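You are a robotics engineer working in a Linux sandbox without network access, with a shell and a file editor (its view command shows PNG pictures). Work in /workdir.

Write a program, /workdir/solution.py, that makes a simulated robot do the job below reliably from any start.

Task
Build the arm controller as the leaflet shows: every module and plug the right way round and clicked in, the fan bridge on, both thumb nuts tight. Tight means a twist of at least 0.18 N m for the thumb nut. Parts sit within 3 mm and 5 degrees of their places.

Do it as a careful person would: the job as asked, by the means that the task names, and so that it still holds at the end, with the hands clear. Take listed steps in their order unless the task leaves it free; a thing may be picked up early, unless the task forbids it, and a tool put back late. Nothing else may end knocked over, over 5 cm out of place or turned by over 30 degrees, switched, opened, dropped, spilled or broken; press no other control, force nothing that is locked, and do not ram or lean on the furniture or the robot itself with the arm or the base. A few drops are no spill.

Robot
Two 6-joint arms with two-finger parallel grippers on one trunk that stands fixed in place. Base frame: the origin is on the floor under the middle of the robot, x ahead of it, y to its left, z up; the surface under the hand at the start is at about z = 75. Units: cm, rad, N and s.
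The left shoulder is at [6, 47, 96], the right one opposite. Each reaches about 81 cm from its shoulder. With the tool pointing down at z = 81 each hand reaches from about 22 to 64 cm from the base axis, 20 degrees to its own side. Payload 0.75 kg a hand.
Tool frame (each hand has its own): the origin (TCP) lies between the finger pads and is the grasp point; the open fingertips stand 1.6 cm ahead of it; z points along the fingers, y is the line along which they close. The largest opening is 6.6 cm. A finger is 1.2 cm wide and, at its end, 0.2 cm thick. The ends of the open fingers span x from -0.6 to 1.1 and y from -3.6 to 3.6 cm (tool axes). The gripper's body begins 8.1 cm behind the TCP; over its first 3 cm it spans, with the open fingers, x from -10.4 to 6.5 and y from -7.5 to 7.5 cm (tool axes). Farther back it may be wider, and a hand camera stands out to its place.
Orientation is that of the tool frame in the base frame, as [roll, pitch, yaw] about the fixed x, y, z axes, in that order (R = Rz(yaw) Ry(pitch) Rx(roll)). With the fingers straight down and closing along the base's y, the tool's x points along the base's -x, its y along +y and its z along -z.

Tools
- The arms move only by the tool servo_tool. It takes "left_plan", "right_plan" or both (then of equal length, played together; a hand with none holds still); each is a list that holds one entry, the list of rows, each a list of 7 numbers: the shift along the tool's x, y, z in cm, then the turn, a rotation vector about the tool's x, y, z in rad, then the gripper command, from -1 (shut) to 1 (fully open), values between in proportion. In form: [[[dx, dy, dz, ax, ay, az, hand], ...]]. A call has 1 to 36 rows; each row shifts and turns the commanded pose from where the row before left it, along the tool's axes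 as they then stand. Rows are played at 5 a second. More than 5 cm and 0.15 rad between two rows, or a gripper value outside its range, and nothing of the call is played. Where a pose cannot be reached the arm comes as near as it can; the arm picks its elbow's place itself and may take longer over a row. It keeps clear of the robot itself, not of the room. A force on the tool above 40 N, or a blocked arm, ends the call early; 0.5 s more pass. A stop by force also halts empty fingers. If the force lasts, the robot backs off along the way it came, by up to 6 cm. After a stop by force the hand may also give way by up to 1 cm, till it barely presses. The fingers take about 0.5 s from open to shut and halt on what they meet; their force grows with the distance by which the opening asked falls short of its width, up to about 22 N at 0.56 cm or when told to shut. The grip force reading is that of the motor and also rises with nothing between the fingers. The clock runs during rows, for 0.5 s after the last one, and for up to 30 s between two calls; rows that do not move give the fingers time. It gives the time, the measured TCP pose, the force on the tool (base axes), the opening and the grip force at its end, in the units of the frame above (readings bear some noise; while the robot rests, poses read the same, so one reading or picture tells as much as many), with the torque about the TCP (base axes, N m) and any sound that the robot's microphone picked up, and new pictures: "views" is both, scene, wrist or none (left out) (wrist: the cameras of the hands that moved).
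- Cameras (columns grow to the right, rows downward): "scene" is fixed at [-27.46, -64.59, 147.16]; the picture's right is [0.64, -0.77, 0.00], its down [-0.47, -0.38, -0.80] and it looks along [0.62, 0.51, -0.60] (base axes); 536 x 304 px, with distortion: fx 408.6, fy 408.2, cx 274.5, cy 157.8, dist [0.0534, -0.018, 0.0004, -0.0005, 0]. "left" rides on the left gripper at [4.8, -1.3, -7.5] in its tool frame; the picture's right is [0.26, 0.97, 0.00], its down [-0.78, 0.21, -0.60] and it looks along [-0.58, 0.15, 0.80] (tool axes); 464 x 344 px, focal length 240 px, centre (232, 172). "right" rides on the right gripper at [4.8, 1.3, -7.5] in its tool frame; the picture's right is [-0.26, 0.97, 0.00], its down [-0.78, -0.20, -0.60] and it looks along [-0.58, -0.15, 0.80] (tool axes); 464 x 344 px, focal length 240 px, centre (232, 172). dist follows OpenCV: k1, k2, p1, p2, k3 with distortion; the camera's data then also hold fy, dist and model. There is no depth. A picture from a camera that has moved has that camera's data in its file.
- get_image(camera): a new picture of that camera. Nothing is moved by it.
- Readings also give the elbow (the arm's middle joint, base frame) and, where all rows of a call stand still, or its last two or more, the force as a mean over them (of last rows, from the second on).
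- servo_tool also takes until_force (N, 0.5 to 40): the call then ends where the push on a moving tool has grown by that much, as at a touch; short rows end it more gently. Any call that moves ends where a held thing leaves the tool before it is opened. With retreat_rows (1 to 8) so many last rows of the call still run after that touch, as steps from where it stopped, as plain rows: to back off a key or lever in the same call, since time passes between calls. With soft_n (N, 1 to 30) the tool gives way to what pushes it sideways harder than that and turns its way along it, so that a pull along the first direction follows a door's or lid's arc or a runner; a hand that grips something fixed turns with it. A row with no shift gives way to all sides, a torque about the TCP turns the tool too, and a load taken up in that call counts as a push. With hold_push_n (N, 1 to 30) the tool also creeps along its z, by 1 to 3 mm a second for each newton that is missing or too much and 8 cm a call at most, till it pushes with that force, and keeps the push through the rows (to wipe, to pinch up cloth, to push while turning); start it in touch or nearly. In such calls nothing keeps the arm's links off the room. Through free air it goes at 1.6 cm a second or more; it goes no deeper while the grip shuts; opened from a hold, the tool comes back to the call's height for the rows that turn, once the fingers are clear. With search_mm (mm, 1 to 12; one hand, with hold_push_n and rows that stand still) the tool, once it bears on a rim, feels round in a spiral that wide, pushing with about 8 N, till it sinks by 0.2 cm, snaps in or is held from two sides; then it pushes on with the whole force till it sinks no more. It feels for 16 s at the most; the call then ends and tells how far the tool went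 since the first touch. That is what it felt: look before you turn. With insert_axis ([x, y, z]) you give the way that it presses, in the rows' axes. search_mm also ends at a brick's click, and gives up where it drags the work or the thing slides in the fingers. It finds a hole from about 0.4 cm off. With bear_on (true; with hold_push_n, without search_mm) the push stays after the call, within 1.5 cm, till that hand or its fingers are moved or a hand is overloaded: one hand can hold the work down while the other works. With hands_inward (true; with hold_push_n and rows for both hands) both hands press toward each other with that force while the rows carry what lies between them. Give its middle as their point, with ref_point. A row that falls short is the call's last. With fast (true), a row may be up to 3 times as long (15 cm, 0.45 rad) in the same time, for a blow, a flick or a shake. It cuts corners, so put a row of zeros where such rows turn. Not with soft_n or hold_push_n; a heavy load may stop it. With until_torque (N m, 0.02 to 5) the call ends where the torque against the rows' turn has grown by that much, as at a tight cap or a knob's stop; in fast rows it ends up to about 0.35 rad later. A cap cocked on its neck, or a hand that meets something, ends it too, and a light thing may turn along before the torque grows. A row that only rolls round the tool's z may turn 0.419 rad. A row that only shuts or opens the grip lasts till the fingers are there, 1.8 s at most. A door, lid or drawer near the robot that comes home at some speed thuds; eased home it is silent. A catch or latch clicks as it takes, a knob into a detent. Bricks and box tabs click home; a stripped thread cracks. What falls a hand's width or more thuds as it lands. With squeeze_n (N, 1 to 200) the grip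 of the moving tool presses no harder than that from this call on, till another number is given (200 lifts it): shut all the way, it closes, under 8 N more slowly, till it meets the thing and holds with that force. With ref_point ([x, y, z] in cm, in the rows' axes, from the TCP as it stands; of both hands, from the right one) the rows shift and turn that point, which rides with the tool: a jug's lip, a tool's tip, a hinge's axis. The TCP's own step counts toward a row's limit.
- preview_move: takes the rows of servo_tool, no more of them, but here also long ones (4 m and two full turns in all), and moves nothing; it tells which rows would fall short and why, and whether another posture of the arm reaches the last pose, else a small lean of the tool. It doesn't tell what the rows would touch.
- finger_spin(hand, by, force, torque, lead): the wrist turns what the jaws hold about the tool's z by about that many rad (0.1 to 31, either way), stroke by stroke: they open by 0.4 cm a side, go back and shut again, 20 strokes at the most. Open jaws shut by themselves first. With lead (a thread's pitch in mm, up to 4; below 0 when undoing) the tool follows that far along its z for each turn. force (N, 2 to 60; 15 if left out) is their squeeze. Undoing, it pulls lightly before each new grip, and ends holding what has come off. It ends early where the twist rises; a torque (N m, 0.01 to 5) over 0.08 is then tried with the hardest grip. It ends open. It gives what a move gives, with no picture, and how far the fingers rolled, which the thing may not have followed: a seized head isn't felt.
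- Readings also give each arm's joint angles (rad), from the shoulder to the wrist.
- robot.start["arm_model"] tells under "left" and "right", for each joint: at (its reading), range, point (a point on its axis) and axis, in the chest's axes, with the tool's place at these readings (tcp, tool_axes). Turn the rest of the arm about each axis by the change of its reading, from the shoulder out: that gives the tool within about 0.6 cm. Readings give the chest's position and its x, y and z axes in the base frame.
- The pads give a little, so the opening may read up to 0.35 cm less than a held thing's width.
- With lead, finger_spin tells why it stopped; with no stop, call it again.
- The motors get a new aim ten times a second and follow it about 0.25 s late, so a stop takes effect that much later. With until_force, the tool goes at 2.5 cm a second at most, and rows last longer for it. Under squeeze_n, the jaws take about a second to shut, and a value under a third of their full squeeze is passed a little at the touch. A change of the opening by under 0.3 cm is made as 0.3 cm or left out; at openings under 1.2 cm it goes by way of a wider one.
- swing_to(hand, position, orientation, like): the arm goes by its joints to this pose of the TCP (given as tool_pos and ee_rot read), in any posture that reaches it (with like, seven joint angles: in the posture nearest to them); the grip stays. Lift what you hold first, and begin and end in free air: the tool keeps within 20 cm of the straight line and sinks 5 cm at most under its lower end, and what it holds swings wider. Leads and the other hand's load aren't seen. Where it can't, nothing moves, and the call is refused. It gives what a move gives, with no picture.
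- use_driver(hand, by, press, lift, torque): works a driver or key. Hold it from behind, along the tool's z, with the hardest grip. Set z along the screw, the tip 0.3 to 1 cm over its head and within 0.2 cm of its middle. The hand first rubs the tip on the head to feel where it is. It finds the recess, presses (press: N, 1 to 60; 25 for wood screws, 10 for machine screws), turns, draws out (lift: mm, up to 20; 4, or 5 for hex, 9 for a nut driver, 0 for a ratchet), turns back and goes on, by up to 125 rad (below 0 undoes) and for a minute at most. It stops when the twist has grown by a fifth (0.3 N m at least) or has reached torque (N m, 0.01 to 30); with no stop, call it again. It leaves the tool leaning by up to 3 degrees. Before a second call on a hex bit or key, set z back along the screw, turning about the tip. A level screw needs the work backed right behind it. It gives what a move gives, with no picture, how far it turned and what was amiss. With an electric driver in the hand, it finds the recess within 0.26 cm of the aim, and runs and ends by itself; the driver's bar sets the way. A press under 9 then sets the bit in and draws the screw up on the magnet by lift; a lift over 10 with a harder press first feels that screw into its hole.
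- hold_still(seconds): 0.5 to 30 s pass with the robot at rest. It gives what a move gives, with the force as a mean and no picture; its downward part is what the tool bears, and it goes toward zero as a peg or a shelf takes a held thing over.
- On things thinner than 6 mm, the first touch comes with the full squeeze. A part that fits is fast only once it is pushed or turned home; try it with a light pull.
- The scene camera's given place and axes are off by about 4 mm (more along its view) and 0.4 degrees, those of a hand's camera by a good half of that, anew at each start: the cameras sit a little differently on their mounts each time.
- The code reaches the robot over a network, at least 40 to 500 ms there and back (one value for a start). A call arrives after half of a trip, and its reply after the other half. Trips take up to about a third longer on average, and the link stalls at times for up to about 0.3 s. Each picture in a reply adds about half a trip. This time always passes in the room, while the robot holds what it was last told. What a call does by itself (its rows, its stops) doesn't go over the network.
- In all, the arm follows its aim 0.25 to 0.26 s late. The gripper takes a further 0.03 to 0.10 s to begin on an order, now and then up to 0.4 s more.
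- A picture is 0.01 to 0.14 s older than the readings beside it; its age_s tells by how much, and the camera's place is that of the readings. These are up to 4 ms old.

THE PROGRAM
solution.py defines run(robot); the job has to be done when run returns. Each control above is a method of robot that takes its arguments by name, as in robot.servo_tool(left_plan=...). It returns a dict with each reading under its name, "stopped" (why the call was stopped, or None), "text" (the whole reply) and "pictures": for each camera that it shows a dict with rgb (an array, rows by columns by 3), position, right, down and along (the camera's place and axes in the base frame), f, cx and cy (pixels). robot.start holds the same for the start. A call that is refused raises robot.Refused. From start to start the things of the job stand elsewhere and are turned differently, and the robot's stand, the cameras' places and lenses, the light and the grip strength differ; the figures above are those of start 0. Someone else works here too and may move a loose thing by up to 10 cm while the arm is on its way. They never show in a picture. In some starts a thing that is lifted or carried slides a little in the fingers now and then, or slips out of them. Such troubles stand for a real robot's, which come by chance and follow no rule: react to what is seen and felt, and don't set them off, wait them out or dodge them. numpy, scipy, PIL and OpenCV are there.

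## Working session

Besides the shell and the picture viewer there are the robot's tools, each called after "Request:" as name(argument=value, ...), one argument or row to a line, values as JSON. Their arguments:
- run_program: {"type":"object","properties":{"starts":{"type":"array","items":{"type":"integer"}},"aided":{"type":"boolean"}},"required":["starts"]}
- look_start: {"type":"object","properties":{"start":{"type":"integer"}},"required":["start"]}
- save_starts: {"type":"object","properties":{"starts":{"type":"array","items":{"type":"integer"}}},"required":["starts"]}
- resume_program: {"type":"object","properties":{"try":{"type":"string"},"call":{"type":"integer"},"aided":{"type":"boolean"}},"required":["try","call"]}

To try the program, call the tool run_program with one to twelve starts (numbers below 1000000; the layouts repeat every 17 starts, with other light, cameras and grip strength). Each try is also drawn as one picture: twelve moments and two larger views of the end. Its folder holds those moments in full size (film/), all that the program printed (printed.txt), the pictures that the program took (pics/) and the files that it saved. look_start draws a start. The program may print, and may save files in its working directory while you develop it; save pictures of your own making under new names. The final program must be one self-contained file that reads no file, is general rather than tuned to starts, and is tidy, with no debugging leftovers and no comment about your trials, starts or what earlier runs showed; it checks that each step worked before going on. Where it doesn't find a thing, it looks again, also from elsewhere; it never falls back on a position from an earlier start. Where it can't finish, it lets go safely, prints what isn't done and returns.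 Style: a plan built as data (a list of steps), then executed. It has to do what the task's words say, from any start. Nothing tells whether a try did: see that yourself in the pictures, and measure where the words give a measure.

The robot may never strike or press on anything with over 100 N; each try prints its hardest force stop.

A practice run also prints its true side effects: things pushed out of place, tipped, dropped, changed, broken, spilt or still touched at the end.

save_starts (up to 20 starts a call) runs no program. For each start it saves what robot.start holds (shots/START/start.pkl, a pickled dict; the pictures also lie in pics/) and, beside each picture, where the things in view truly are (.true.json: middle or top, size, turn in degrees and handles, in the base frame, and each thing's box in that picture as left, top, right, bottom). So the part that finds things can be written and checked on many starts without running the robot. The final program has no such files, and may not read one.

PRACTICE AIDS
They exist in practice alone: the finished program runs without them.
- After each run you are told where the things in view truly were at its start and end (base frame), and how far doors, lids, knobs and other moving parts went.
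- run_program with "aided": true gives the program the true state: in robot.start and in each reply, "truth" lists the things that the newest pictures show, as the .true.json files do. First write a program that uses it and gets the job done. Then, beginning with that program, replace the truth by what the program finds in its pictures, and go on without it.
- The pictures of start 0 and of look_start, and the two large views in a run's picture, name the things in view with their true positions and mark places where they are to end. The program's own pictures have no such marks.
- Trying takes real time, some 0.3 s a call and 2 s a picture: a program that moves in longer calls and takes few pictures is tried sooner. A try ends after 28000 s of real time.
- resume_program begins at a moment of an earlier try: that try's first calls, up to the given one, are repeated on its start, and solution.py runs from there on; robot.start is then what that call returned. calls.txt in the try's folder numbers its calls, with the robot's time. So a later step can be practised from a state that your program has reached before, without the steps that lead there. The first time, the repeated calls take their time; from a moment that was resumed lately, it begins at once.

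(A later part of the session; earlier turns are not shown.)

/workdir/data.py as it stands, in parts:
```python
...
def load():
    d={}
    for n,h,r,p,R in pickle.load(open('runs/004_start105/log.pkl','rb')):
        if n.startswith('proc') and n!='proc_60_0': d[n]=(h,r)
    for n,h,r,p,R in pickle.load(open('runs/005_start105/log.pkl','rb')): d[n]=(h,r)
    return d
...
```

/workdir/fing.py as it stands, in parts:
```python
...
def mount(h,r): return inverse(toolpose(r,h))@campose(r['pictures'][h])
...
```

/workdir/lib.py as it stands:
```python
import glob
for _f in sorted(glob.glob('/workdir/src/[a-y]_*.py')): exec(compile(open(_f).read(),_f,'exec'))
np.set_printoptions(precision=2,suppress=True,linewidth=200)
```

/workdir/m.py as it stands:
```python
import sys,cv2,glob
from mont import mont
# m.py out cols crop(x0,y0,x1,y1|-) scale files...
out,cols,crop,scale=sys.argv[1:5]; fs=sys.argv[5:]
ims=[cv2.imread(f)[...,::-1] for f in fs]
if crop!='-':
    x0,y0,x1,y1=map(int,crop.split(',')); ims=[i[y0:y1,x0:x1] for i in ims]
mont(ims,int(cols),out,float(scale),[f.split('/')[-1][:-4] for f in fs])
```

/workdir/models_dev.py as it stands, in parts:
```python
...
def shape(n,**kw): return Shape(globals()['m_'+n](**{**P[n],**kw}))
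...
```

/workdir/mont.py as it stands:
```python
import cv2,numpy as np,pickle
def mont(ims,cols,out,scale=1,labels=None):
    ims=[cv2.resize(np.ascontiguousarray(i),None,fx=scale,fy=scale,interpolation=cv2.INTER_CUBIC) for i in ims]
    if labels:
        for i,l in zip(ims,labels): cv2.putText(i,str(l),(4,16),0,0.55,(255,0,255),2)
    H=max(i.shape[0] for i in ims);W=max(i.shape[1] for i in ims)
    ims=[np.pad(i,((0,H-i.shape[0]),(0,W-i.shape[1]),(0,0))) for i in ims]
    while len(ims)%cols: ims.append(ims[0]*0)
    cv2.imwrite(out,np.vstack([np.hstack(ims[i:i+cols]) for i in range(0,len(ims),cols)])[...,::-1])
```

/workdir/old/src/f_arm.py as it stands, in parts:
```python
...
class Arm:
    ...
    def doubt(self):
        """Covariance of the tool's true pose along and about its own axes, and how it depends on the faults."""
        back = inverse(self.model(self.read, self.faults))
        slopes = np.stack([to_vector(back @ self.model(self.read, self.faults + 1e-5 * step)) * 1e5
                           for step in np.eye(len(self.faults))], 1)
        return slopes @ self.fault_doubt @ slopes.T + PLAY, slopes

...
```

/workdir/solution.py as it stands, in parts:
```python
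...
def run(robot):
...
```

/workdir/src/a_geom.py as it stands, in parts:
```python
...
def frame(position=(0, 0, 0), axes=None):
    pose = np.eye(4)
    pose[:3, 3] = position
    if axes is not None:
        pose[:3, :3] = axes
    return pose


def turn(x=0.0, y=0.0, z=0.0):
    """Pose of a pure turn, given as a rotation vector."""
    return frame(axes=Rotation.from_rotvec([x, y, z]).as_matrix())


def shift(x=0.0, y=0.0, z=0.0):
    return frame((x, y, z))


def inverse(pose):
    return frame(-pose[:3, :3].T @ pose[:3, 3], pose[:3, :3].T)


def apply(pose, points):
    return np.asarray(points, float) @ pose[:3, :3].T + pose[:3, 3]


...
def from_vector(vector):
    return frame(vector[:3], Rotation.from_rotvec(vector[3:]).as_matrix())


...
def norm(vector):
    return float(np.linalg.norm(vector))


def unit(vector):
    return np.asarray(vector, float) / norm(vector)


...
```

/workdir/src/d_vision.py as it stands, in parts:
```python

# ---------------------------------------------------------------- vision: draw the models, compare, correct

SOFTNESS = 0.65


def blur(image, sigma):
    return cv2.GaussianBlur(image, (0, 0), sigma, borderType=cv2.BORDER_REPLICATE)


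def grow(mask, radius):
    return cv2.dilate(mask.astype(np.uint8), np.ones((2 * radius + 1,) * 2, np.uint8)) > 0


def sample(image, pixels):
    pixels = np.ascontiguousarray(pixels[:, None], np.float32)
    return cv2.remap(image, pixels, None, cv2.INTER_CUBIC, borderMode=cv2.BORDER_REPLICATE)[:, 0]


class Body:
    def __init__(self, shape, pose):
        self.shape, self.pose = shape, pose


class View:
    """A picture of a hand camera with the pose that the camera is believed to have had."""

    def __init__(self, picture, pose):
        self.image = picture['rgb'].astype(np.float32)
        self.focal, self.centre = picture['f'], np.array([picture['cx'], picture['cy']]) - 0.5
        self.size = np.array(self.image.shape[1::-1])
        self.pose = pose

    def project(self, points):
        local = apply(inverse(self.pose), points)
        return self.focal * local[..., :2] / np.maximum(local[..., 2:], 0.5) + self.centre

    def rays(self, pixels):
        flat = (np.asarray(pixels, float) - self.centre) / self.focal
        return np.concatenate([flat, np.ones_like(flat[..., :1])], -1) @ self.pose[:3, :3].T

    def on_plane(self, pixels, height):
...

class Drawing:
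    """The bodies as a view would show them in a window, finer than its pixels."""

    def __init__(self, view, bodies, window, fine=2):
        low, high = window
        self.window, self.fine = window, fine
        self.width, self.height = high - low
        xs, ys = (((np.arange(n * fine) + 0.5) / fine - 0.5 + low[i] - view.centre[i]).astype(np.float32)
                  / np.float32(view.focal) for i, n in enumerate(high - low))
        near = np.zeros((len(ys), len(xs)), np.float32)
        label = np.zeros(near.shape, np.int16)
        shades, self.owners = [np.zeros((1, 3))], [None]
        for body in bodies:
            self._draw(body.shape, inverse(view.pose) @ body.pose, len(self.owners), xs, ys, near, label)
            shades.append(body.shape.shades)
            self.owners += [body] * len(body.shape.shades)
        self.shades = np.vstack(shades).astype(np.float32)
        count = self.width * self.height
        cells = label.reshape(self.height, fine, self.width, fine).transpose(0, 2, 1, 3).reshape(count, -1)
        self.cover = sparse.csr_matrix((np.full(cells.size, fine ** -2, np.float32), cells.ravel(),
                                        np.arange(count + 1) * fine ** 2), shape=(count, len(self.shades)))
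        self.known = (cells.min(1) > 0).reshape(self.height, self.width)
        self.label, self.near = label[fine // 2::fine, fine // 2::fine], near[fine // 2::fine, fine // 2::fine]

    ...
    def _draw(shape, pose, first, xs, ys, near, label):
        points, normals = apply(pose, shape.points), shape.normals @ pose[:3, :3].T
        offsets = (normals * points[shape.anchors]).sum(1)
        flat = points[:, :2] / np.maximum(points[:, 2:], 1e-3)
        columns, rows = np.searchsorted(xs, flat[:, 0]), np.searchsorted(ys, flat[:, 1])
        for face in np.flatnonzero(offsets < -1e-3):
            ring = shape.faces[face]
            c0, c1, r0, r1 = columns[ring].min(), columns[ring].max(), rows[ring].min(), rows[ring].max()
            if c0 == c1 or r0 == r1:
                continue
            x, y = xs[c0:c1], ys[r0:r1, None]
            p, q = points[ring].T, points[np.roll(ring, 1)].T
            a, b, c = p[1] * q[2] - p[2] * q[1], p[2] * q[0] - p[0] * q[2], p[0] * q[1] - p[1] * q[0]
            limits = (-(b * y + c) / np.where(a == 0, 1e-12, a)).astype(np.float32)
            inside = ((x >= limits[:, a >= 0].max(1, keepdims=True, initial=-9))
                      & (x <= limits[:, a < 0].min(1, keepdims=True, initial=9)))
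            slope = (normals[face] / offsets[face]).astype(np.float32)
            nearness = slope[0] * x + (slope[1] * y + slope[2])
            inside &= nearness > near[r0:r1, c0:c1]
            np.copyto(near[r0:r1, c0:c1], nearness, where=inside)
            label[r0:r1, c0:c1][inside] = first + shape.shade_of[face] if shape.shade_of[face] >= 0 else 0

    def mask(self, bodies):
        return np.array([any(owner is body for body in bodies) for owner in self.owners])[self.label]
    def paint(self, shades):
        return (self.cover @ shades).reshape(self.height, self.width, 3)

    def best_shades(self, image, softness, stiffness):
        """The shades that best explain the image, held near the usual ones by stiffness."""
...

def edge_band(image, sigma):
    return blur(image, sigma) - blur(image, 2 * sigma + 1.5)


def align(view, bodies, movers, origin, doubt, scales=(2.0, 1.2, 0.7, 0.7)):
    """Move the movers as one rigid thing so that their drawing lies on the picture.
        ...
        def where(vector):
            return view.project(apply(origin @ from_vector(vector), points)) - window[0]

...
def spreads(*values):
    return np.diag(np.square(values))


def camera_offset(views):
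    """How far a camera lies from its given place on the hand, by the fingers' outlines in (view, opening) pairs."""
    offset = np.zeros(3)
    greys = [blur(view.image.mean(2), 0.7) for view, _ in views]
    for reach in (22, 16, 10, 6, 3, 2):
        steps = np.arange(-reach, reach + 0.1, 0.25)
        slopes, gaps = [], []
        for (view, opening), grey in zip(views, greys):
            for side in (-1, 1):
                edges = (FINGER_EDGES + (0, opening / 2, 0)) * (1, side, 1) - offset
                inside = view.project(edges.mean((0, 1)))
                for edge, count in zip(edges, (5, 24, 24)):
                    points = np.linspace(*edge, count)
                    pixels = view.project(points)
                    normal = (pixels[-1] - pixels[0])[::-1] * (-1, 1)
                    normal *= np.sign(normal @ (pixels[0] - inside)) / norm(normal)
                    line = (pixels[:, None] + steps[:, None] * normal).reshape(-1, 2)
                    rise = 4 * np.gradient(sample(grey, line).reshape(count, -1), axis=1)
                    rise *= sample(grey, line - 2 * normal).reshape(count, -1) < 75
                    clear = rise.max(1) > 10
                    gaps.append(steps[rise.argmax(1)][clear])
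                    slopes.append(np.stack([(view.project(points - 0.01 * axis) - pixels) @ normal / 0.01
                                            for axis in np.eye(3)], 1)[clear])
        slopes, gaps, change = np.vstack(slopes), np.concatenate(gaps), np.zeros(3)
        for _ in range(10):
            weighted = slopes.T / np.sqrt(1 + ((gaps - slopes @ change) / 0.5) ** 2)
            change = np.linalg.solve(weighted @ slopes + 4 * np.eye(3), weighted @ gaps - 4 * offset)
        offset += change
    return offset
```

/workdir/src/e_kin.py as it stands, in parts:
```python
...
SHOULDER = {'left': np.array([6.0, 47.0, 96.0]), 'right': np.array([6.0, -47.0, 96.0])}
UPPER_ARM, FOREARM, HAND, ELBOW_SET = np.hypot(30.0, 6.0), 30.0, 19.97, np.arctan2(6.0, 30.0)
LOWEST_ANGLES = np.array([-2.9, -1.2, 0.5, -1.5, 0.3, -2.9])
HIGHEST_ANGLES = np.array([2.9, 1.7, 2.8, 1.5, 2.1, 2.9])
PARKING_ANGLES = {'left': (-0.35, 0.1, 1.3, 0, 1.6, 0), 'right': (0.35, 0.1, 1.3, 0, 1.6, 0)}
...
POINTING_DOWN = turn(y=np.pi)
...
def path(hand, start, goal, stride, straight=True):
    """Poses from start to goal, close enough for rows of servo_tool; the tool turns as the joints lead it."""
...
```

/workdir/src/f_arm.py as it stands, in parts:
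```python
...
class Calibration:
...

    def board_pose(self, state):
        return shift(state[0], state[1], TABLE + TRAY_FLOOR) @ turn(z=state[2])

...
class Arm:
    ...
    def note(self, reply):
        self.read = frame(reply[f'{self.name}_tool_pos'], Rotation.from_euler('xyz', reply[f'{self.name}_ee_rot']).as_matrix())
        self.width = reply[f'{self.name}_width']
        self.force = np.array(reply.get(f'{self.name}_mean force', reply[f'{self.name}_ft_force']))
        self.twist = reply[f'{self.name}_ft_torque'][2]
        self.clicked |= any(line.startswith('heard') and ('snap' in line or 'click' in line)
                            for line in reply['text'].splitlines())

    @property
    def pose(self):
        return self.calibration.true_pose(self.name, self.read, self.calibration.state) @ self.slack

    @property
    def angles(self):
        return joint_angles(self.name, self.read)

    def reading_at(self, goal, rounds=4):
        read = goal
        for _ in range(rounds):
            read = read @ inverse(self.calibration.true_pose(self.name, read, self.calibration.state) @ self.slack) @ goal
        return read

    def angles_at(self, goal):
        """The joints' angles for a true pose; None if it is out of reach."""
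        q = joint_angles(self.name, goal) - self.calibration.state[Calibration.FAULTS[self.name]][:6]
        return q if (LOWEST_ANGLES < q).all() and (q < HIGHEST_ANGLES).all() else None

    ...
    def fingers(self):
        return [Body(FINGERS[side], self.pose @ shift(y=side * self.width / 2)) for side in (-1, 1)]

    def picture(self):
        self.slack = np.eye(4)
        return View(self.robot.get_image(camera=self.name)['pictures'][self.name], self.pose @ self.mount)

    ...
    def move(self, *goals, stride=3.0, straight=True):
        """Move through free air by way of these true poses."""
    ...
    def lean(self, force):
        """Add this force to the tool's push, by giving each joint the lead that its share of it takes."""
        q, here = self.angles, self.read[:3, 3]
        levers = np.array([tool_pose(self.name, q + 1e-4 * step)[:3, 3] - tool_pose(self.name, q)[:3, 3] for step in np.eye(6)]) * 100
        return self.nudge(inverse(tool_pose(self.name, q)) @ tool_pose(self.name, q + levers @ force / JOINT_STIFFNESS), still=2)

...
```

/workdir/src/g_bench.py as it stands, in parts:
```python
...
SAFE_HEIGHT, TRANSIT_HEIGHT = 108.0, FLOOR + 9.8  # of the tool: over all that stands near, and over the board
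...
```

Request:
run_program(
  starts=[1,5,6,7,12,2],
)

```text
start 1: the program crashed; ended at 0 s after 0 calls; force stops 0; side effects: none; picture: runs/022_start1/film.png
truly, at the start (base frame, cm): fan bridge middle [53.2, 10.0, 76.2], turned -90.0 degrees; processor module middle [51.5, 28.0, 76.3], turned -90.0 degrees; regulator module middle [52.5, -4.0, 76.4], turned -90.0 degrees; relay middle [52.5, -11.0, 76.6], turned -90.0 degrees; driver module middle [45.0, 23.5, 76.5], turned -90.0 degrees; driver module middle [45.0, 30.5, 76.5], turned -90.0 degrees; driver module middle [38.5, 23.5, 76.5], turned -90.0 degrees; terminal plug middle [38.0, -3.5, 76.5], turned -90.0 degrees; terminal plug middle [38.0, -10.5, 76.5], turned -90.0 degrees; thumb nut middle [45.2, -3.5, 76.1], turned -90.0 degrees; thumb nut middle [45.2, -10.5, 76.1], turned -90.0 degrees; controller board middle [42.7, 10.0, 78.4], turned -90.0 degrees; antistatic work tray middle [45.5, 10.0, 75.5], turned -90.0 degrees; motor power cord middle [66.3, 29.2, 75.8]; barrel power plug middle [67.0, 9.7, 76.1], turned -124.0 degrees; barrel power jack middle [69.6, 7.9, 76.0], turned -124.0 degrees
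truly, at the end (base frame, cm): fan bridge middle [53.2, 10.0, 76.2], turned -90.0 degrees; processor module middle [51.5, 28.0, 76.3], turned -90.0 degrees; regulator module middle [52.5, -4.0, 76.4], turned -90.0 degrees; relay middle [52.5, -11.0, 76.6], turned -90.0 degrees; driver module middle [45.0, 23.5, 76.5], turned -90.0 degrees; driver module middle [45.0, 30.5, 76.5], turned -90.0 degrees; driver module middle [38.5, 23.5, 76.5], turned -90.0 degrees; terminal plug middle [38.0, -3.5, 76.5], turned -90.0 degrees; terminal plug middle [38.0, -10.5, 76.5], turned -90.0 degrees; thumb nut middle [45.2, -3.5, 76.1], turned -90.0 degrees; thumb nut middle [45.2, -10.5, 76.1], turned -90.0 degrees; controller board middle [42.7, 10.0, 78.4], turned -90.0 degrees; antistatic work tray middle [45.5, 10.0, 75.5], turned -90.0 degrees; motor power cord middle [66.3, 29.2, 75.8]; barrel power plug middle [67.0, 9.7, 76.1], turned -124.0 degrees; barrel power jack middle [69.6, 7.9, 76.0], turned -124.0 degrees
Traceback (most recent call last):
  File "solution.py", line 11, in run
    t=time.process_time(); b.find_board(); print('board',b.calibration.state[:3],N)
                           ~~~~~~~~~~~~^^
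  File "/workdir/src/g_bench.py", line 136, in find_board
    view = targets and self.look_at(targets.pop(0), 33.0)
                       ~~~~~~~~~~~~^^^^^^^^^^^^^^^^^^^^^^
  File "/workdir/src/g_bench.py", line 101, in look_at
    arm = arm or min(self.arms, key=lambda arm: arm.vantage(target, distance, roll)[0] + 0.35 * arm.parked)
                 ~~~^^^^^^^^^^^^^^^^^^^^^^^^^^^^^^^^^^^^^^^^^^^^^^^^^^^^^^^^^^^^^^^^^^^^^^^^^^^^^^^^^^^^^^^
  File "/workdir/src/g_bench.py", line 101, in <lambda>
    arm = arm or min(self.arms, key=lambda arm: arm.vantage(target, distance, roll)[0] + 0.35 * arm.parked)
                                                ^^^^^^^^^^^
AttributeError: 'Arm' object has no attribute 'vantage'

start 5: the program crashed; ended at 0 s after 0 calls; force stops 0; side effects: none; picture: runs/022_start5/film.png
truly, at the start (base frame, cm): fan bridge middle [38.2, 10.0, 76.2], turned -90.0 degrees; processor module middle [36.5, 28.0, 76.3], turned -90.0 degrees; regulator module middle [37.5, -4.0, 76.4], turned -90.0 degrees; relay middle [37.5, -11.0, 76.6], turned -90.0 degrees; driver module middle [30.0, 23.5, 76.5], turned -90.0 degrees; driver module middle [30.0, 30.5, 76.5], turned -90.0 degrees; driver module middle [23.5, 23.5, 76.5], turned -90.0 degrees; terminal plug middle [23.0, -3.5, 76.5], turned -90.0 degrees; terminal plug middle [23.0, -10.5, 76.5], turned -90.0 degrees; thumb nut middle [30.2, -3.5, 76.1], turned -90.0 degrees; thumb nut middle [30.2, -10.5, 76.1], turned -90.0 degrees; controller board middle [27.7, 10.0, 78.4], turned -90.0 degrees; antistatic work tray middle [30.5, 10.0, 75.5], turned -90.0 degrees; table tennis ball middle [58.7, -13.0, 81.6], turned -90.0 degrees; taped wire joint middle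 [54.1, 4.6, 75.5], turned -104.0 degrees; small plastic cup middle [58.7, -13.0, 77.4], turned -90.0 degrees
truly, at the end (base frame, cm): fan bridge middle [38.2, 10.0, 76.2], turned -90.0 degrees; processor module middle [36.5, 28.0, 76.3], turned -90.0 degrees; regulator module middle [37.5, -4.0, 76.4], turned -90.0 degrees; relay middle [37.5, -11.0, 76.6], turned -90.0 degrees; driver module middle [30.0, 23.5, 76.5], turned -90.0 degrees; driver module middle [30.0, 30.5, 76.5], turned -90.0 degrees; driver module middle [23.5, 23.5, 76.5], turned -90.0 degrees; terminal plug middle [23.0, -3.5, 76.5], turned -90.0 degrees; terminal plug middle [23.0, -10.5, 76.5], turned -90.0 degrees; thumb nut middle [30.2, -3.5, 76.1], turned -90.0 degrees; thumb nut middle [30.2, -10.5, 76.1], turned -90.0 degrees; controller board middle [27.7, 10.0, 78.4], turned -90.0 degrees; antistatic work tray middle [30.5, 10.0, 75.5], turned -90.0 degrees; table tennis ball middle [58.7, -13.0, 81.6], turned -90.0 degrees; taped wire joint middle [54.1, 4.6, 75.5], turned -104.0 degrees; small plastic cup middle [58.7, -13.0, 77.4], turned -90.0 degrees
Traceback (most recent call last):
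  File "solution.py", line 11, in run
    t=time.process_time(); b.find_board(); print('board',b.calibration.state[:3],N)
                           ~~~~~~~~~~~~^^
  File "/workdir/src/g_bench.py", line 136, in find_board
    view = targets and self.look_at(targets.pop(0), 33.0)
                       ~~~~~~~~~~~~^^^^^^^^^^^^^^^^^^^^^^
  File "/workdir/src/g_bench.py", line 101, in look_at
    arm = arm or min(self.arms, key=lambda arm: arm.vantage(target, distance, roll)[0] + 0.35 * arm.parked)
                 ~~~^^^^^^^^^^^^^^^^^^^^^^^^^^^^^^^^^^^^^^^^^^^^^^^^^^^^^^^^^^^^^^^^^^^^^^^^^^^^^^^^^^^^^^^
  File "/workdir/src/g_bench.py", line 101, in <lambda>
    arm = arm or min(self.arms, key=lambda arm: arm.vantage(target, distance, roll)[0] + 0.35 * arm.parked)
                                                ^^^^^^^^^^^
AttributeError: 'Arm' object has no attribute 'vantage'

start 6: the program crashed; ended at 0 s after 0 calls; force stops 0; side effects: none; picture: runs/022_start6/film.png
truly, at the start (base frame, cm): fan bridge middle [43.2, 20.0, 76.2], turned -90.0 degrees; processor module middle [41.5, 38.0, 76.3], turned -90.0 degrees; regulator module middle [42.5, 6.0, 76.4], turned -90.0 degrees; relay middle [42.5, -1.0, 76.6], turned -90.0 degrees; driver module middle [35.0, 33.5, 76.5], turned -90.0 degrees; driver module middle [35.0, 40.5, 76.5], turned -90.0 degrees; driver module middle [28.5, 33.5, 76.5], turned -90.0 degrees; terminal plug middle [28.0, 6.5, 76.5], turned -90.0 degrees; terminal plug middle [28.0, -0.5, 76.5], turned -90.0 degrees; thumb nut middle [35.2, 6.5, 76.1], turned -90.0 degrees; thumb nut middle [35.2, -0.5, 76.1], turned -90.0 degrees; controller board middle [32.7, 20.0, 78.4], turned -90.0 degrees; antistatic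 work tray middle [35.5, 20.0, 75.5], turned -90.0 degrees; controller leaflet middle [39.5, -29.5, 88.3], turned -101.0 degrees; motor power cord middle [56.3, 39.2, 75.8]; table tennis ball middle [63.7, -3.0, 81.6], turned -90.0 degrees
truly, at the end (base frame, cm): fan bridge middle [43.2, 20.0, 76.2], turned -90.0 degrees; processor module middle [41.5, 38.0, 76.3], turned -90.0 degrees; regulator module middle [42.5, 6.0, 76.4], turned -90.0 degrees; relay middle [42.5, -1.0, 76.6], turned -90.0 degrees; driver module middle [35.0, 33.5, 76.5], turned -90.0 degrees; driver module middle [35.0, 40.5, 76.5], turned -90.0 degrees; driver module middle [28.5, 33.5, 76.5], turned -90.0 degrees; terminal plug middle [28.0, 6.5, 76.5], turned -90.0 degrees; terminal plug middle [28.0, -0.5, 76.5], turned -90.0 degrees; thumb nut middle [35.2, 6.5, 76.1], turned -90.0 degrees; thumb nut middle [35.2, -0.5, 76.1], turned -90.0 degrees; controller board middle [32.7, 20.0, 78.4], turned -90.0 degrees; antistatic work tray middle [35.5, 20.0, 75.5], turned -90.0 degrees; controller leaflet middle [39.5, -29.5, 88.3], turned -101.0 degrees; motor power cord middle [56.3, 39.2, 75.8]; table tennis ball middle [63.7, -3.0, 81.6], turned -90.0 degrees
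Traceback (most recent call last):
  File "solution.py", line 11, in run
    t=time.process_time(); b.find_board(); print('board',b.calibration.state[:3],N)
                           ~~~~~~~~~~~~^^
  File "/workdir/src/g_bench.py", line 136, in find_board
    view = targets and self.look_at(targets.pop(0), 33.0)
                       ~~~~~~~~~~~~^^^^^^^^^^^^^^^^^^^^^^
  File "/workdir/src/g_bench.py", line 101, in look_at
    arm = arm or min(self.arms, key=lambda arm: arm.vantage(target, distance, roll)[0] + 0.35 * arm.parked)
                 ~~~^^^^^^^^^^^^^^^^^^^^^^^^^^^^^^^^^^^^^^^^^^^^^^^^^^^^^^^^^^^^^^^^^^^^^^^^^^^^^^^^^^^^^^^
  File "/workdir/src/g_bench.py", line 101, in <lambda>
    arm = arm or min(self.arms, key=lambda arm: arm.vantage(target, distance, roll)[0] + 0.35 * arm.parked)
                                                ^^^^^^^^^^^
AttributeError: 'Arm' object has no attribute 'vantage'

start 7: the program crashed; ended at 0 s after 0 calls; force stops 0; side effects: none; picture: runs/022_start7/film.png
truly, at the start (base frame, cm): fan bridge middle [43.2, 15.0, 76.2], turned -90.0 degrees; processor module middle [41.5, 33.0, 76.3], turned -90.0 degrees; regulator module middle [42.5, 1.0, 76.4], turned -90.0 degrees; relay middle [42.5, -6.0, 76.6], turned -90.0 degrees; driver module middle [35.0, 28.5, 76.5], turned -90.0 degrees; driver module middle [35.0, 35.5, 76.5], turned -90.0 degrees; driver module middle [28.5, 28.5, 76.5], turned -90.0 degrees; terminal plug middle [28.0, 1.5, 76.5], turned -90.0 degrees; terminal plug middle [28.0, -5.5, 76.5], turned -90.0 degrees; thumb nut middle [35.2, 1.5, 76.1], turned -90.0 degrees; thumb nut middle [35.2, -5.5, 76.1], turned -90.0 degrees; controller board middle [32.7, 15.0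, 78.4], turned -90.0 degrees; antistatic work tray middle [35.5, 15.0, 75.5], turned -90.0 degrees; controller leaflet middle [43.4, -34.2, 88.3], turned -102.0 degrees; table tennis ball middle [63.7, -8.0, 81.6], turned -90.0 degrees; small plastic cup middle [63.7, -8.0, 77.4], turned -90.0 degrees
truly, at the end (base frame, cm): fan bridge middle [43.2, 15.0, 76.2], turned -90.0 degrees; processor module middle [41.5, 33.0, 76.3], turned -90.0 degrees; regulator module middle [42.5, 1.0, 76.4], turned -90.0 degrees; relay middle [42.5, -6.0, 76.6], turned -90.0 degrees; driver module middle [35.0, 28.5, 76.5], turned -90.0 degrees; driver module middle [35.0, 35.5, 76.5], turned -90.0 degrees; driver module middle [28.5, 28.5, 76.5], turned -90.0 degrees; terminal plug middle [28.0, 1.5, 76.5], turned -90.0 degrees; terminal plug middle [28.0, -5.5, 76.5], turned -90.0 degrees; thumb nut middle [35.2, 1.5, 76.1], turned -90.0 degrees; thumb nut middle [35.2, -5.5, 76.1], turned -90.0 degrees; controller board middle [32.7, 15.0, 78.4], turned -90.0 degrees; antistatic work tray middle [35.5, 15.0, 75.5], turned -90.0 degrees; controller leaflet middle [43.4, -34.2, 88.3], turned -102.0 degrees; table tennis ball middle [63.7, -8.0, 81.6], turned -90.0 degrees; small plastic cup middle [63.7, -8.0, 77.4], turned -90.0 degrees
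Traceback (most recent call last):
  File "solution.py", line 11, in run
    t=time.process_time(); b.find_board(); print('board',b.calibration.state[:3],N)
                           ~~~~~~~~~~~~^^
  File "/workdir/src/g_bench.py", line 136, in find_board
    view = targets and self.look_at(targets.pop(0), 33.0)
                       ~~~~~~~~~~~~^^^^^^^^^^^^^^^^^^^^^^
  File "/workdir/src/g_bench.py", line 101, in look_at
    arm = arm or min(self.arms, key=lambda arm: arm.vantage(target, distance, roll)[0] + 0.35 * arm.parked)
                 ~~~^^^^^^^^^^^^^^^^^^^^^^^^^^^^^^^^^^^^^^^^^^^^^^^^^^^^^^^^^^^^^^^^^^^^^^^^^^^^^^^^^^^^^^^
  File "/workdir/src/g_bench.py", line 101, in <lambda>
    arm = arm or min(self.arms, key=lambda arm: arm.vantage(target, distance, roll)[0] + 0.35 * arm.parked)
                                                ^^^^^^^^^^^
AttributeError: 'Arm' object has no attribute 'vantage'

start 12: the program crashed; ended at 0 s after 0 calls; force stops 0; side effects: none; picture: runs/022_start12/film.png
truly, at the start (base frame, cm): fan bridge middle [53.2, 5.0, 76.2], turned -90.0 degrees; processor module middle [51.5, 23.0, 76.3], turned -90.0 degrees; regulator module middle [52.5, -9.0, 76.4], turned -90.0 degrees; relay middle [52.5, -16.0, 76.6], turned -90.0 degrees; driver module middle [45.0, 18.5, 76.5], turned -90.0 degrees; driver module middle [45.0, 25.5, 76.5], turned -90.0 degrees; driver module middle [38.5, 18.5, 76.5], turned -90.0 degrees; terminal plug middle [38.0, -8.5, 76.5], turned -90.0 degrees; terminal plug middle [38.0, -15.5, 76.5], turned -90.0 degrees; thumb nut middle [45.2, -8.5, 76.1], turned -90.0 degrees; thumb nut middle [45.2, -15.5, 76.1], turned -90.0 degrees; controller board middle [42.7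, 5.0, 78.4], turned -90.0 degrees; antistatic work tray middle [45.5, 5.0, 75.5], turned -90.0 degrees; motor power cord middle [66.3, 24.2, 75.8]; barrel power plug middle [67.0, 4.7, 76.1], turned -124.0 degrees; barrel power jack middle [69.6, 2.9, 76.0], turned -124.0 degrees
truly, at the end (base frame, cm): fan bridge middle [53.2, 5.0, 76.2], turned -90.0 degrees; processor module middle [51.5, 23.0, 76.3], turned -90.0 degrees; regulator module middle [52.5, -9.0, 76.4], turned -90.0 degrees; relay middle [52.5, -16.0, 76.6], turned -90.0 degrees; driver module middle [45.0, 18.5, 76.5], turned -90.0 degrees; driver module middle [45.0, 25.5, 76.5], turned -90.0 degrees; driver module middle [38.5, 18.5, 76.5], turned -90.0 degrees; terminal plug middle [38.0, -8.5, 76.5], turned -90.0 degrees; terminal plug middle [38.0, -15.5, 76.5], turned -90.0 degrees; thumb nut middle [45.2, -8.5, 76.1], turned -90.0 degrees; thumb nut middle [45.2, -15.5, 76.1], turned -90.0 degrees; controller board middle [42.7, 5.0, 78.4], turned -90.0 degrees; antistatic work tray middle [45.5, 5.0, 75.5], turned -90.0 degrees; motor power cord middle [66.3, 24.2, 75.8]; barrel power plug middle [67.0, 4.7, 76.1], turned -124.0 degrees; barrel power jack middle [69.6, 2.9, 76.0], turned -124.0 degrees
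Traceback (most recent call last):
  File "solution.py", line 11, in run
    t=time.process_time(); b.find_board(); print('board',b.calibration.state[:3],N)
                           ~~~~~~~~~~~~^^
  File "/workdir/src/g_bench.py", line 136, in find_board
    view = targets and self.look_at(targets.pop(0), 33.0)
                       ~~~~~~~~~~~~^^^^^^^^^^^^^^^^^^^^^^
  File "/workdir/src/g_bench.py", line 101, in look_at
    arm = arm or min(self.arms, key=lambda arm: arm.vantage(target, distance, roll)[0] + 0.35 * arm.parked)
                 ~~~^^^^^^^^^^^^^^^^^^^^^^^^^^^^^^^^^^^^^^^^^^^^^^^^^^^^^^^^^^^^^^^^^^^^^^^^^^^^^^^^^^^^^^^
  File "/workdir/src/g_bench.py", line 101, in <lambda>
    arm = arm or min(self.arms, key=lambda arm: arm.vantage(target, distance, roll)[0] + 0.35 * arm.parked)
                                                ^^^^^^^^^^^
AttributeError: 'Arm' object has no attribute 'vantage'

start 2: the program crashed; ended at 0 s after 0 calls; force stops 0; side effects: none; picture: runs/022_start2/film.png
truly, at the start (base frame, cm): fan bridge middle [48.2, 5.0, 76.2], turned -90.0 degrees; processor module middle [46.5, 23.0, 76.3], turned -90.0 degrees; regulator module middle [47.5, -9.0, 76.4], turned -90.0 degrees; relay middle [47.5, -16.0, 76.6], turned -90.0 degrees; driver module middle [40.0, 18.5, 76.5], turned -90.0 degrees; driver module middle [40.0, 25.5, 76.5], turned -90.0 degrees; driver module middle [33.5, 18.5, 76.5], turned -90.0 degrees; terminal plug middle [33.0, -8.5, 76.5], turned -90.0 degrees; terminal plug middle [33.0, -15.5, 76.5], turned -90.0 degrees; thumb nut middle [40.2, -8.5, 76.1], turned -90.0 degrees; thumb nut middle [40.2, -15.5, 76.1], turned -90.0 degrees; controller board middle [37.7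, 5.0, 78.4], turned -90.0 degrees; antistatic work tray middle [40.5, 5.0, 75.5], turned -90.0 degrees; controller leaflet middle [42.1, -44.3, 88.3], turned -101.0 degrees; table tennis ball middle [68.7, -18.0, 81.6], turned -90.0 degrees; barrel power plug middle [62.0, 4.7, 76.1], turned -124.0 degrees
truly, at the end (base frame, cm): fan bridge middle [48.2, 5.0, 76.2], turned -90.0 degrees; processor module middle [46.5, 23.0, 76.3], turned -90.0 degrees; regulator module middle [47.5, -9.0, 76.4], turned -90.0 degrees; relay middle [47.5, -16.0, 76.6], turned -90.0 degrees; driver module middle [40.0, 18.5, 76.5], turned -90.0 degrees; driver module middle [40.0, 25.5, 76.5], turned -90.0 degrees; driver module middle [33.5, 18.5, 76.5], turned -90.0 degrees; terminal plug middle [33.0, -8.5, 76.5], turned -90.0 degrees; terminal plug middle [33.0, -15.5, 76.5], turned -90.0 degrees; thumb nut middle [40.2, -8.5, 76.1], turned -90.0 degrees; thumb nut middle [40.2, -15.5, 76.1], turned -90.0 degrees; controller board middle [37.7, 5.0, 78.4], turned -90.0 degrees; antistatic work tray middle [40.5, 5.0, 75.5], turned -90.0 degrees; controller leaflet middle [42.1, -44.3, 88.3], turned -101.0 degrees; table tennis ball middle [68.7, -18.0, 81.6], turned -90.0 degrees; barrel power plug middle [62.0, 4.7, 76.1], turned -124.0 degrees
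Traceback (most recent call last):
  File "solution.py", line 11, in run
    t=time.process_time(); b.find_board(); print('board',b.calibration.state[:3],N)
                           ~~~~~~~~~~~~^^
  File "/workdir/src/g_bench.py", line 136, in find_board
    view = targets and self.look_at(targets.pop(0), 33.0)
                       ~~~~~~~~~~~~^^^^^^^^^^^^^^^^^^^^^^
  File "/workdir/src/g_bench.py", line 101, in look_at
    arm = arm or min(self.arms, key=lambda arm: arm.vantage(target, distance, roll)[0] + 0.35 * arm.parked)
                 ~~~^^^^^^^^^^^^^^^^^^^^^^^^^^^^^^^^^^^^^^^^^^^^^^^^^^^^^^^^^^^^^^^^^^^^^^^^^^^^^^^^^^^^^^^
  File "/workdir/src/g_bench.py", line 101, in <lambda>
    arm = arm or min(self.arms, key=lambda arm: arm.vantage(target, distance, roll)[0] + 0.35 * arm.parked)
                                                ^^^^^^^^^^^
AttributeError: 'Arm' object has no attribute 'vantage'
```

```bash
cd /workdir; python3 - <<'E'
s=open('src/d_vision.py').read()
tail=s[s.index('def camera_offset'):]
head='''

# ---------------------------------------------------------------- vision: draw the models, compare, correct

SOFTNESS, COARSE = 0.65, 1.2                      # blur in pixels: of a lens, and for coarse searches
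Body = namedtuple('Body', 'shape pose')
Fit = namedtuple('Fit', 'motion doubt agreement')


def blur(image, sigma):
    return cv2.GaussianBlur(image, (0, 0), sigma, borderType=cv2.BORDER_REPLICATE)


def grow(mask, radius):
    return cv2.dilate(mask.astype(np.uint8), np.ones((2 * radius + 1,) * 2, np.uint8)) > 0


def sample(image, pixels):
    pixels = np.ascontiguousarray(pixels[:, None], np.float32)
    return cv2.remap(image, pixels, None, cv2.INTER_CUBIC, borderMode=cv2.BORDER_REPLICATE)[:, 0]


def edge_band(image, sigma):
    return blur(image, sigma) - blur(image, 2 * sigma + 1.5)


def contrast(image):
    root = np.sqrt(image + 8)
    return blur(root, COARSE) - blur(root, 4 * COARSE)


class View:
    """A picture of a hand camera with the pose that the camera is believed to have had."""

    def __init__(self, picture, pose):
        self.image = picture['rgb'].astype(np.float32)
        self.focal, self.centre = picture['f'], np.array([picture['cx'], picture['cy']]) - 0.5
        self.size = np.array(self.image.shape[1::-1])
        self.pose, self.contrast = pose, contrast(self.image)

    def project(self, points):
        local = apply(inverse(self.pose), points)
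        return self.focal * local[..., :2] / np.maximum(local[..., 2:], 0.5) + self.centre

    def flow(self, origin, motion, points):
        """How the pixels of points, given in the axes of origin, change with the six parts of a motion there."""
        here, *near = (self.project(apply(origin @ from_vector(motion + step), points)) for step in 1e-4 * np.eye(7, 6, -1))
        return (np.stack(near, -1) - here[..., None]) * 1e4

    def rays(self, pixels):
        flat = (np.asarray(pixels, float) - self.centre) / self.focal
        return np.concatenate([flat, np.ones_like(flat[..., :1])], -1) @ self.pose[:3, :3].T

    def on_plane(self, pixels, height):
        rays = self.rays(pixels)
        return self.pose[:3, 3] + rays * (height - self.pose[2, 3]) / np.minimum(rays[..., 2:], -1e-3)

    def window(self, bodies, margin):
        """The part of the picture round these bodies, as (low corner, high corner); None if out of sight."""
        pixels = np.vstack([self.project(apply(body.pose, body.shape.points)) for body in bodies])
        low = np.maximum(pixels.min(0) - margin, 0).astype(int)
        high = np.minimum(pixels.max(0) + margin, self.size).astype(int)
        return (low, high) if (high - low).min() > margin + 4 else None

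    def crop(self, window):
        (u0, v0), (u1, v1) = window
        return self.image[v0:v1, u0:u1]


'''
mid=s[s.index('class Drawing'):s.index('def edge_band')]
def rep(s,a,b):
    assert a in s,a; return s.replace(a,b,1)
mid=rep(mid,'''        for body in bodies:
            self._draw(body.shape, inverse(view.pose) @ body.pose, len(self.owners), xs, ys, near, label)
            shades.append(body.shape.shades)
            self.owners += [body] * len(body.shape.shades)
''','''        to_camera = inverse(view.pose)
        for body in bodies:
            if self._draw(body.shape, to_camera @ body.pose, len(self.owners), xs, ys, near, label):
                shades.append(body.shape.shades)
                self.owners += [body] * len(body.shape.shades)
''')
mid=rep(mid,'''        points, normals = apply(pose, shape.points), shape.normals @ pose[:3, :3].T
        offsets = (normals * points[shape.anchors]).sum(1)
        flat = points[:, :2] / np.maximum(points[:, 2:], 1e-3)
        columns, rows = np.searchsorted(xs, flat[:, 0]), np.searchsorted(ys, flat[:, 1])
''','''        points = apply(pose, shape.points)
        flat = points[:, :2] / np.maximum(points[:, 2:], 1e-3)
        columns, rows = np.searchsorted(xs, flat[:, 0]), np.searchsorted(ys, flat[:, 1])
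        if columns.min() == columns.max() or rows.min() == rows.max():
            return False
        normals = shape.normals @ pose[:3, :3].T
        offsets = (normals * points[shape.anchors]).sum(1)
''')
mid=rep(mid,''' if shape.shade_of[face] >= 0 else 0
''',''' if shape.shade_of[face] >= 0 else 0
        return True
''')
new='''def align(view, others, movers, origin, doubt, total, scales):
    """Move the movers as one rigid thing, beginning with the motion total, till their drawing lies on the picture.

    The motion is counted along and about the axes of origin; doubt is the covariance expected of those six.
    The fit holds the motion, the covariance that is left and how well the edges agree (0 to 1).
    """
    spread = np.linalg.cholesky(doubt + 1e-12 * np.eye(6))
    for scale in scales:
        motion = origin @ from_vector(total) @ inverse(origin)
        moved = [Body(body.shape, motion @ body.pose) for body in movers]
        window = view.window(moved, int(6 + 4 * scale))
        if window is None:
            return Fit(np.eye(4), doubt, 0.0)
        drawing = Drawing(view, others + moved, window, 2 if scale > 1 or np.prod(window[1] - window[0]) > 30000 else 3)
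        image = view.crop(window)
        model = blur(drawing.paint(drawing.best_shades(image, SOFTNESS, 6.0 * scale ** 3)), SOFTNESS)
        hidden = grow(~drawing.known, 2)
        model[hidden] = image[hidden]
        seen, wanted = edge_band(image, scale), edge_band(model, scale)
        slopes = np.stack([cv2.Scharr(wanted, -1, 1, 0), cv2.Scharr(wanted, -1, 0, 1)], -1) / 32
        strength = blur((slopes ** 2).sum((2, 3)), scale + 0.5)
        kernel = np.ones((2 * int(1.5 + scale) + 1,) * 2, np.uint8)
        own = drawing.mask(moved)
        own_near = cv2.dilate(drawing.near * own, kernel)
        chosen = ((own_near > cv2.dilate(drawing.near * ~own, kernel)) & ~grow(hidden, int(scale))
                  & (strength > (1.5 / scale) ** 2))
        chosen[:2], chosen[-2:], chosen[:, :2], chosen[:, -2:] = False, False, False, False
        rows, columns = np.nonzero(chosen)
        if len(rows) < 40:
            return Fit(np.eye(4), doubt, 0.0)
        stride = len(rows) // 12000 + 1
        rows, columns = rows[::stride], columns[::stride]
        pixels = np.c_[columns, rows] + window[0]
        points = view.pose[:3, 3] + view.rays(pixels) / own_near[rows, columns, None]
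        points = apply(inverse(motion @ origin), points)
        flow = view.flow(origin, total, points) @ spread
        noise = np.sqrt((1.5 / scale) ** 2 + (0.35 * scale) ** 2 * strength[rows, columns])[:, None]
        jacobian = (slopes[rows, columns] @ flow / noise[..., None]).reshape(-1, 6)
        wanted = wanted[rows, columns] / noise
        for _ in range(8):
            found = sample(seen, view.project(apply(origin @ from_vector(total), points)) - window[0]) / noise
            errors = found - wanted
            weights = np.repeat(1 / (1 + (errors ** 2).sum(1) / 3), 3) * stride / (250 * scale)
            covariance = np.linalg.inv(jacobian.T @ (jacobian * weights[:, None]) + np.eye(6))
            total = total - spread @ covariance @ (jacobian.T @ (weights * errors.ravel()) + np.linalg.solve(spread, total))
    found = np.clip(found, -4, 4)
    return Fit(origin @ from_vector(total) @ inverse(origin), spread @ covariance @ spread.T,
               float((found * wanted).sum() / (norm(found) * norm(wanted) + 1e-9)))


def matches(view, others, movers, reach):
    """How well the movers, drawn in their usual colours, match the picture at each shift up to reach pixels."""
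    window = view.window(movers, 6)
    drawing = window and Drawing(view, others + movers, window, 1)
    mask = window and (grow(drawing.mask(movers), 3) & ~grow(~drawing.known, 2)).astype(np.float32)
    if not window or mask.sum() < 60:
        return np.zeros((2 * reach + 1,) * 2)
    known = drawing.known.astype(np.float32)[..., None]
    model = drawing.paint(drawing.shades)
    model = contrast(np.where(known > 0, model, blur(model * known, 3) / (blur(known, 3)[..., None] + 1e-3))) * mask[..., None]
    area = cv2.copyMakeBorder(view.contrast, *[reach] * 4, cv2.BORDER_CONSTANT)
    area = area[window[0][1]:window[1][1] + 2 * reach, window[0][0]:window[1][0] + 2 * reach]
    energy = np.maximum(cv2.matchTemplate((area ** 2).sum(2), mask, cv2.TM_CCORR), 0)
    return cv2.matchTemplate(area, model, cv2.TM_CCORR) / np.sqrt((energy + 0.02 * mask.sum()) * (model ** 2).sum() + 1e-6)


def search(view, others, movers, origin, doubt):
    """The likeliest motion among those that only shift the movers in the picture, and how well they then match."""
    window = view.window(movers, 0)
    if window is None:
        return np.zeros(6), 0.0
    middle = view.on_plane(np.mean(window, 0), apply(movers[0].pose, movers[0].shape.middle)[2])
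    flow = view.flow(origin, np.zeros(6), apply(inverse(origin), middle))
    scatter = flow @ doubt @ flow.T + np.eye(2)
    reach = int(min(3 * np.sqrt(np.linalg.eigvalsh(scatter)[1]), 90))
    shifts = np.mgrid[-reach:reach + 1, -reach:reach + 1][::-1].reshape(2, -1)
    scores = matches(view, others, movers, reach).ravel()
    best = np.argmax(scores - 0.01 * (shifts * np.linalg.solve(scatter, shifts)).sum(0))
    return doubt @ flow.T @ np.linalg.solve(scatter, shifts[:, best]), float(scores[best])


def locate(view, others, movers, origin, doubt, scales=(2.0, 1.2, 0.7, 0.7)):
    return align(view, others, movers, origin, doubt, search(view, others, movers, origin, doubt)[0], scales)


'''
open('src/d_vision.py','w').write(head+mid+new+tail)
E
cat > ed.py <<'E'
def sub(f,a,b):
    f=f if f.startswith('/') else '/workdir/src/'+f
    s=open(f).read(); assert s.count(a)==1,(f,s.count(a),a); open(f,'w').write(s.replace(a,b))
E
python3 - <<'E'
from ed import sub
sub('e_kin.py','''LOWEST_ANGLES = np.array([-2.9, -1.2, 0.5, -1.5, 0.3, -2.9])
HIGHEST_ANGLES = np.array([2.9, 1.7, 2.8, 1.5, 2.1, 2.9])''','''LOWEST_ANGLES = np.array([-2.9, -1.7, 0.5, -1.5, 0.3, -2.9])
HIGHEST_ANGLES = np.array([2.9, 1.19, 2.8, 1.5, 2.1, 2.9])''')
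f='f_arm.py'
sub(f,'''    def board_pose(self, state):
        return''','''    @property
    def pose(self):
        return self.board_pose(self.state)

    def place_board(self, position, yaw):
        self.state[:3] = *position[:2], yaw
        self.doubt[:3], self.doubt[:, :3] = 0, 0
        self.doubt[:3, :3] = spreads(3, 3, 0.15)

    def board_pose(self, state):
        return''')
sub(f,'''        q, here = self.angles, self.read[:3, 3]
''','''        q = self.angles
''')
sub(f,'''    def picture(self):''','''    def vantage(self, target, distance, roll=0.0):
        """How far the tool must lean, and its pose, for the camera to show target clear of the fingers."""
        sight = self.mount[:3, 3] + distance * self.mount[:3, :3] @ unit((0, -0.38, 1))
        axis = unit(np.cross((0, 0, -1), target - SHOULDER[self.name]))
        for lean in np.arange(0, 0.91, 0.1):
            pose = shift(*target) @ turn(*lean * axis) @ turn(z=roll) @ POINTING_DOWN @ shift(*-sight)
            q = self.angles_at(pose)
            if q is not None and q[2] > 0.8:
                return lean, pose
        return np.inf, None

    def picture(self):''')
E
cat > fake.py <<'E'
# a stand-in robot that only integrates rows and repeats a stored picture: catches slips of the pen
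from lib import *
import pickle
class Fake:
    Refused=RuntimeError
    def __init__(s,n=0):
        s.start=pickle.load(open(f'/workdir/shots/{n}/start.pkl','rb')); s.r=dict(s.start); s.r['stopped']=None; s.r.setdefault('text','')
    def servo_tool(s,**k):
        for h in ('left','right'):
            if h+'_plan' in k:
                T=frame(s.r[h+'_tool_pos'],Rotation.from_euler('xyz',s.r[h+'_ee_rot']).as_matrix())
                for row in k[h+'_plan'][0]: T=T@from_vector(np.array(row[:6]))
                s.r[h+'_tool_pos']=T[:3,3]; s.r[h+'_ee_rot']=Rotation.from_matrix(T[:3,:3]).as_euler('xyz')
        return dict(s.r)
    def get_image(s,camera): return dict(s.r)
E
mkdir -p /tmp/f && cd /tmp/f && OMP_NUM_THREADS=1 python3 -c "
import sys; sys.path.insert(0,'/workdir')
import fake,solution
solution.run(fake.Fake())" 2>&1 | tail -8
```

```text
    ~~~~~~~~~^^^^^^^
  File "/workdir/src/g_bench.py", line 82, in park
    self.travel(arm, self.perch(arm))
    ~~~~~~~~~~~^^^^^^^^^^^^^^^^^^^^^^
  File "/workdir/src/g_bench.py", line 97, in travel
    arm.move(*ways, above, *[goal] * (goal[2, 3] < above[2, 3]))
                            ~~~~~~~^~~~~~~~~~~~~~~~~~~~~~~~~~~~
TypeError: can't multiply sequence by non-int of type 'numpy.bool'
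```

```bash
cd /workdir; python3 - <<'E'
from ed import sub
sub('g_bench.py',"        arm.move(*ways, above, *[goal] * (goal[2, 3] < above[2, 3]))\n","        arm.move(*ways, *([above, goal] if goal[2, 3] < TRANSIT_HEIGHT else [goal]))\n")
E
cd /tmp/f && OMP_NUM_THREADS=1 python3 -c "
import sys; sys.path.insert(0,'/workdir')
import fake,solution
solution.run(fake.Fake())" 2>&1 | tail -8
```

```text
    solution.run(fake.Fake())
    ~~~~~~~~~~~~^^^^^^^^^^^^^
  File "/workdir/solution.py", line 11, in run
    t=time.process_time(); b.find_board(); print('board',b.calibration.state[:3],N)
                           ~~~~~~~~~~~~^^
  File "/workdir/src/g_bench.py", line 147, in find_board
    raise Setback('the board is nowhere to be seen')
lib.Setback: the board is nowhere to be seen
```

Request:
run_program(
  starts=[5],
)

```text
start 5: the program ran to its end; ended at 37 s after 18 calls; force stops 0; side effects: none; picture: runs/023_start5/film.png
truly, at the start (base frame, cm): fan bridge middle [38.2, 10.0, 76.2], turned -90.0 degrees; processor module middle [36.5, 28.0, 76.3], turned -90.0 degrees; regulator module middle [37.5, -4.0, 76.4], turned -90.0 degrees; relay middle [37.5, -11.0, 76.6], turned -90.0 degrees; driver module middle [30.0, 23.5, 76.5], turned -90.0 degrees; driver module middle [30.0, 30.5, 76.5], turned -90.0 degrees; driver module middle [23.5, 23.5, 76.5], turned -90.0 degrees; terminal plug middle [23.0, -3.5, 76.5], turned -90.0 degrees; terminal plug middle [23.0, -10.5, 76.5], turned -90.0 degrees; thumb nut middle [30.2, -3.5, 76.1], turned -90.0 degrees; thumb nut middle [30.2, -10.5, 76.1], turned -90.0 degrees; controller board middle [27.7, 10.0, 78.4], turned -90.0 degrees; antistatic work tray middle [30.5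, 10.0, 75.5], turned -90.0 degrees; table tennis ball middle [58.7, -13.0, 81.6], turned -90.0 degrees; taped wire joint middle [54.1, 4.6, 75.5], turned -104.0 degrees; small plastic cup middle [58.7, -13.0, 77.4], turned -90.0 degrees
truly, at the end (base frame, cm): fan bridge middle [38.2, 10.0, 76.2], turned -90.0 degrees; processor module middle [36.5, 28.0, 76.3], turned -90.0 degrees; regulator module middle [37.5, -4.0, 76.4], turned -90.0 degrees; relay middle [37.5, -11.0, 76.6], turned -90.0 degrees; driver module middle [30.0, 23.5, 76.5], turned -90.0 degrees; driver module middle [30.0, 30.5, 76.5], turned -90.0 degrees; driver module middle [23.5, 23.5, 76.5], turned -90.0 degrees; terminal plug middle [23.0, -3.5, 76.5], turned -90.0 degrees; terminal plug middle [23.0, -10.5, 76.5], turned -90.0 degrees; thumb nut middle [30.2, -3.5, 76.1], turned -90.0 degrees; thumb nut middle [30.2, -10.5, 76.1], turned -90.0 degrees; controller leaflet middle [37.6, -39.3, 88.3], turned -98.0 degrees; motor power cord middle [51.3, 29.2, 75.8]; table tennis ball middle [56.5, -39.5, 77.4], turned -90.0 degrees; table tennis ball middle [54.8, -48.0, 77.4], turned -90.0 degrees; table tennis ball middle [58.7, -13.0, 81.6], turned -90.0 degrees
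  fit left 0.49 [ 3.9  0.7 -1.6  0.3 -0.9  0.3]
  fit left 0.82 [ 6.1 -9.4  2.4 -2.  -1.5 -0.1]
  fit left 0.82 [ 6.1 -9.4  2.4 -2.  -1.5 -0.1]
  fit left 0.82 [ 6.1 -9.4  2.4 -2.  -1.5 -0.1]
board [28.15 10.35 -0.  ] [1]
  fit left 0.82 [-0.2 -2.   0.7 -0.3 -0.4  0.1]
  fit left 0.80 [ 2.2  0.4 -0.7  0.1 -0.4  0.2]
  fit left 0.74 [ 0.3 -1.4  0.2 -0.4  0.2  0.1]
  fit left 0.77 [ 0.3 -0.4  0.1  0.  -0.1  0. ]
  fit left 0.84 [-1.3 -0.6  0.1  0.1 -0.  -0. ]
  fit left 0.78 [ 0.3 -1.1 -0.6 -0.2 -0.  -0.1]
board [27.91  9.39 -0.01] [7] 3.419879326
```

```bash
cd /workdir; ls runs/023_start5 | head -30; python3 m.py v/a.png 3 - 0.6 runs/023_start5/o0[2-7].png
```

```text
calls.txt
film
film.png
log.pkl
o01.png
o02.png
o03.png
o04.png
o05.png
o06.png
o07.png
pics
printed.txt
solution.py
```

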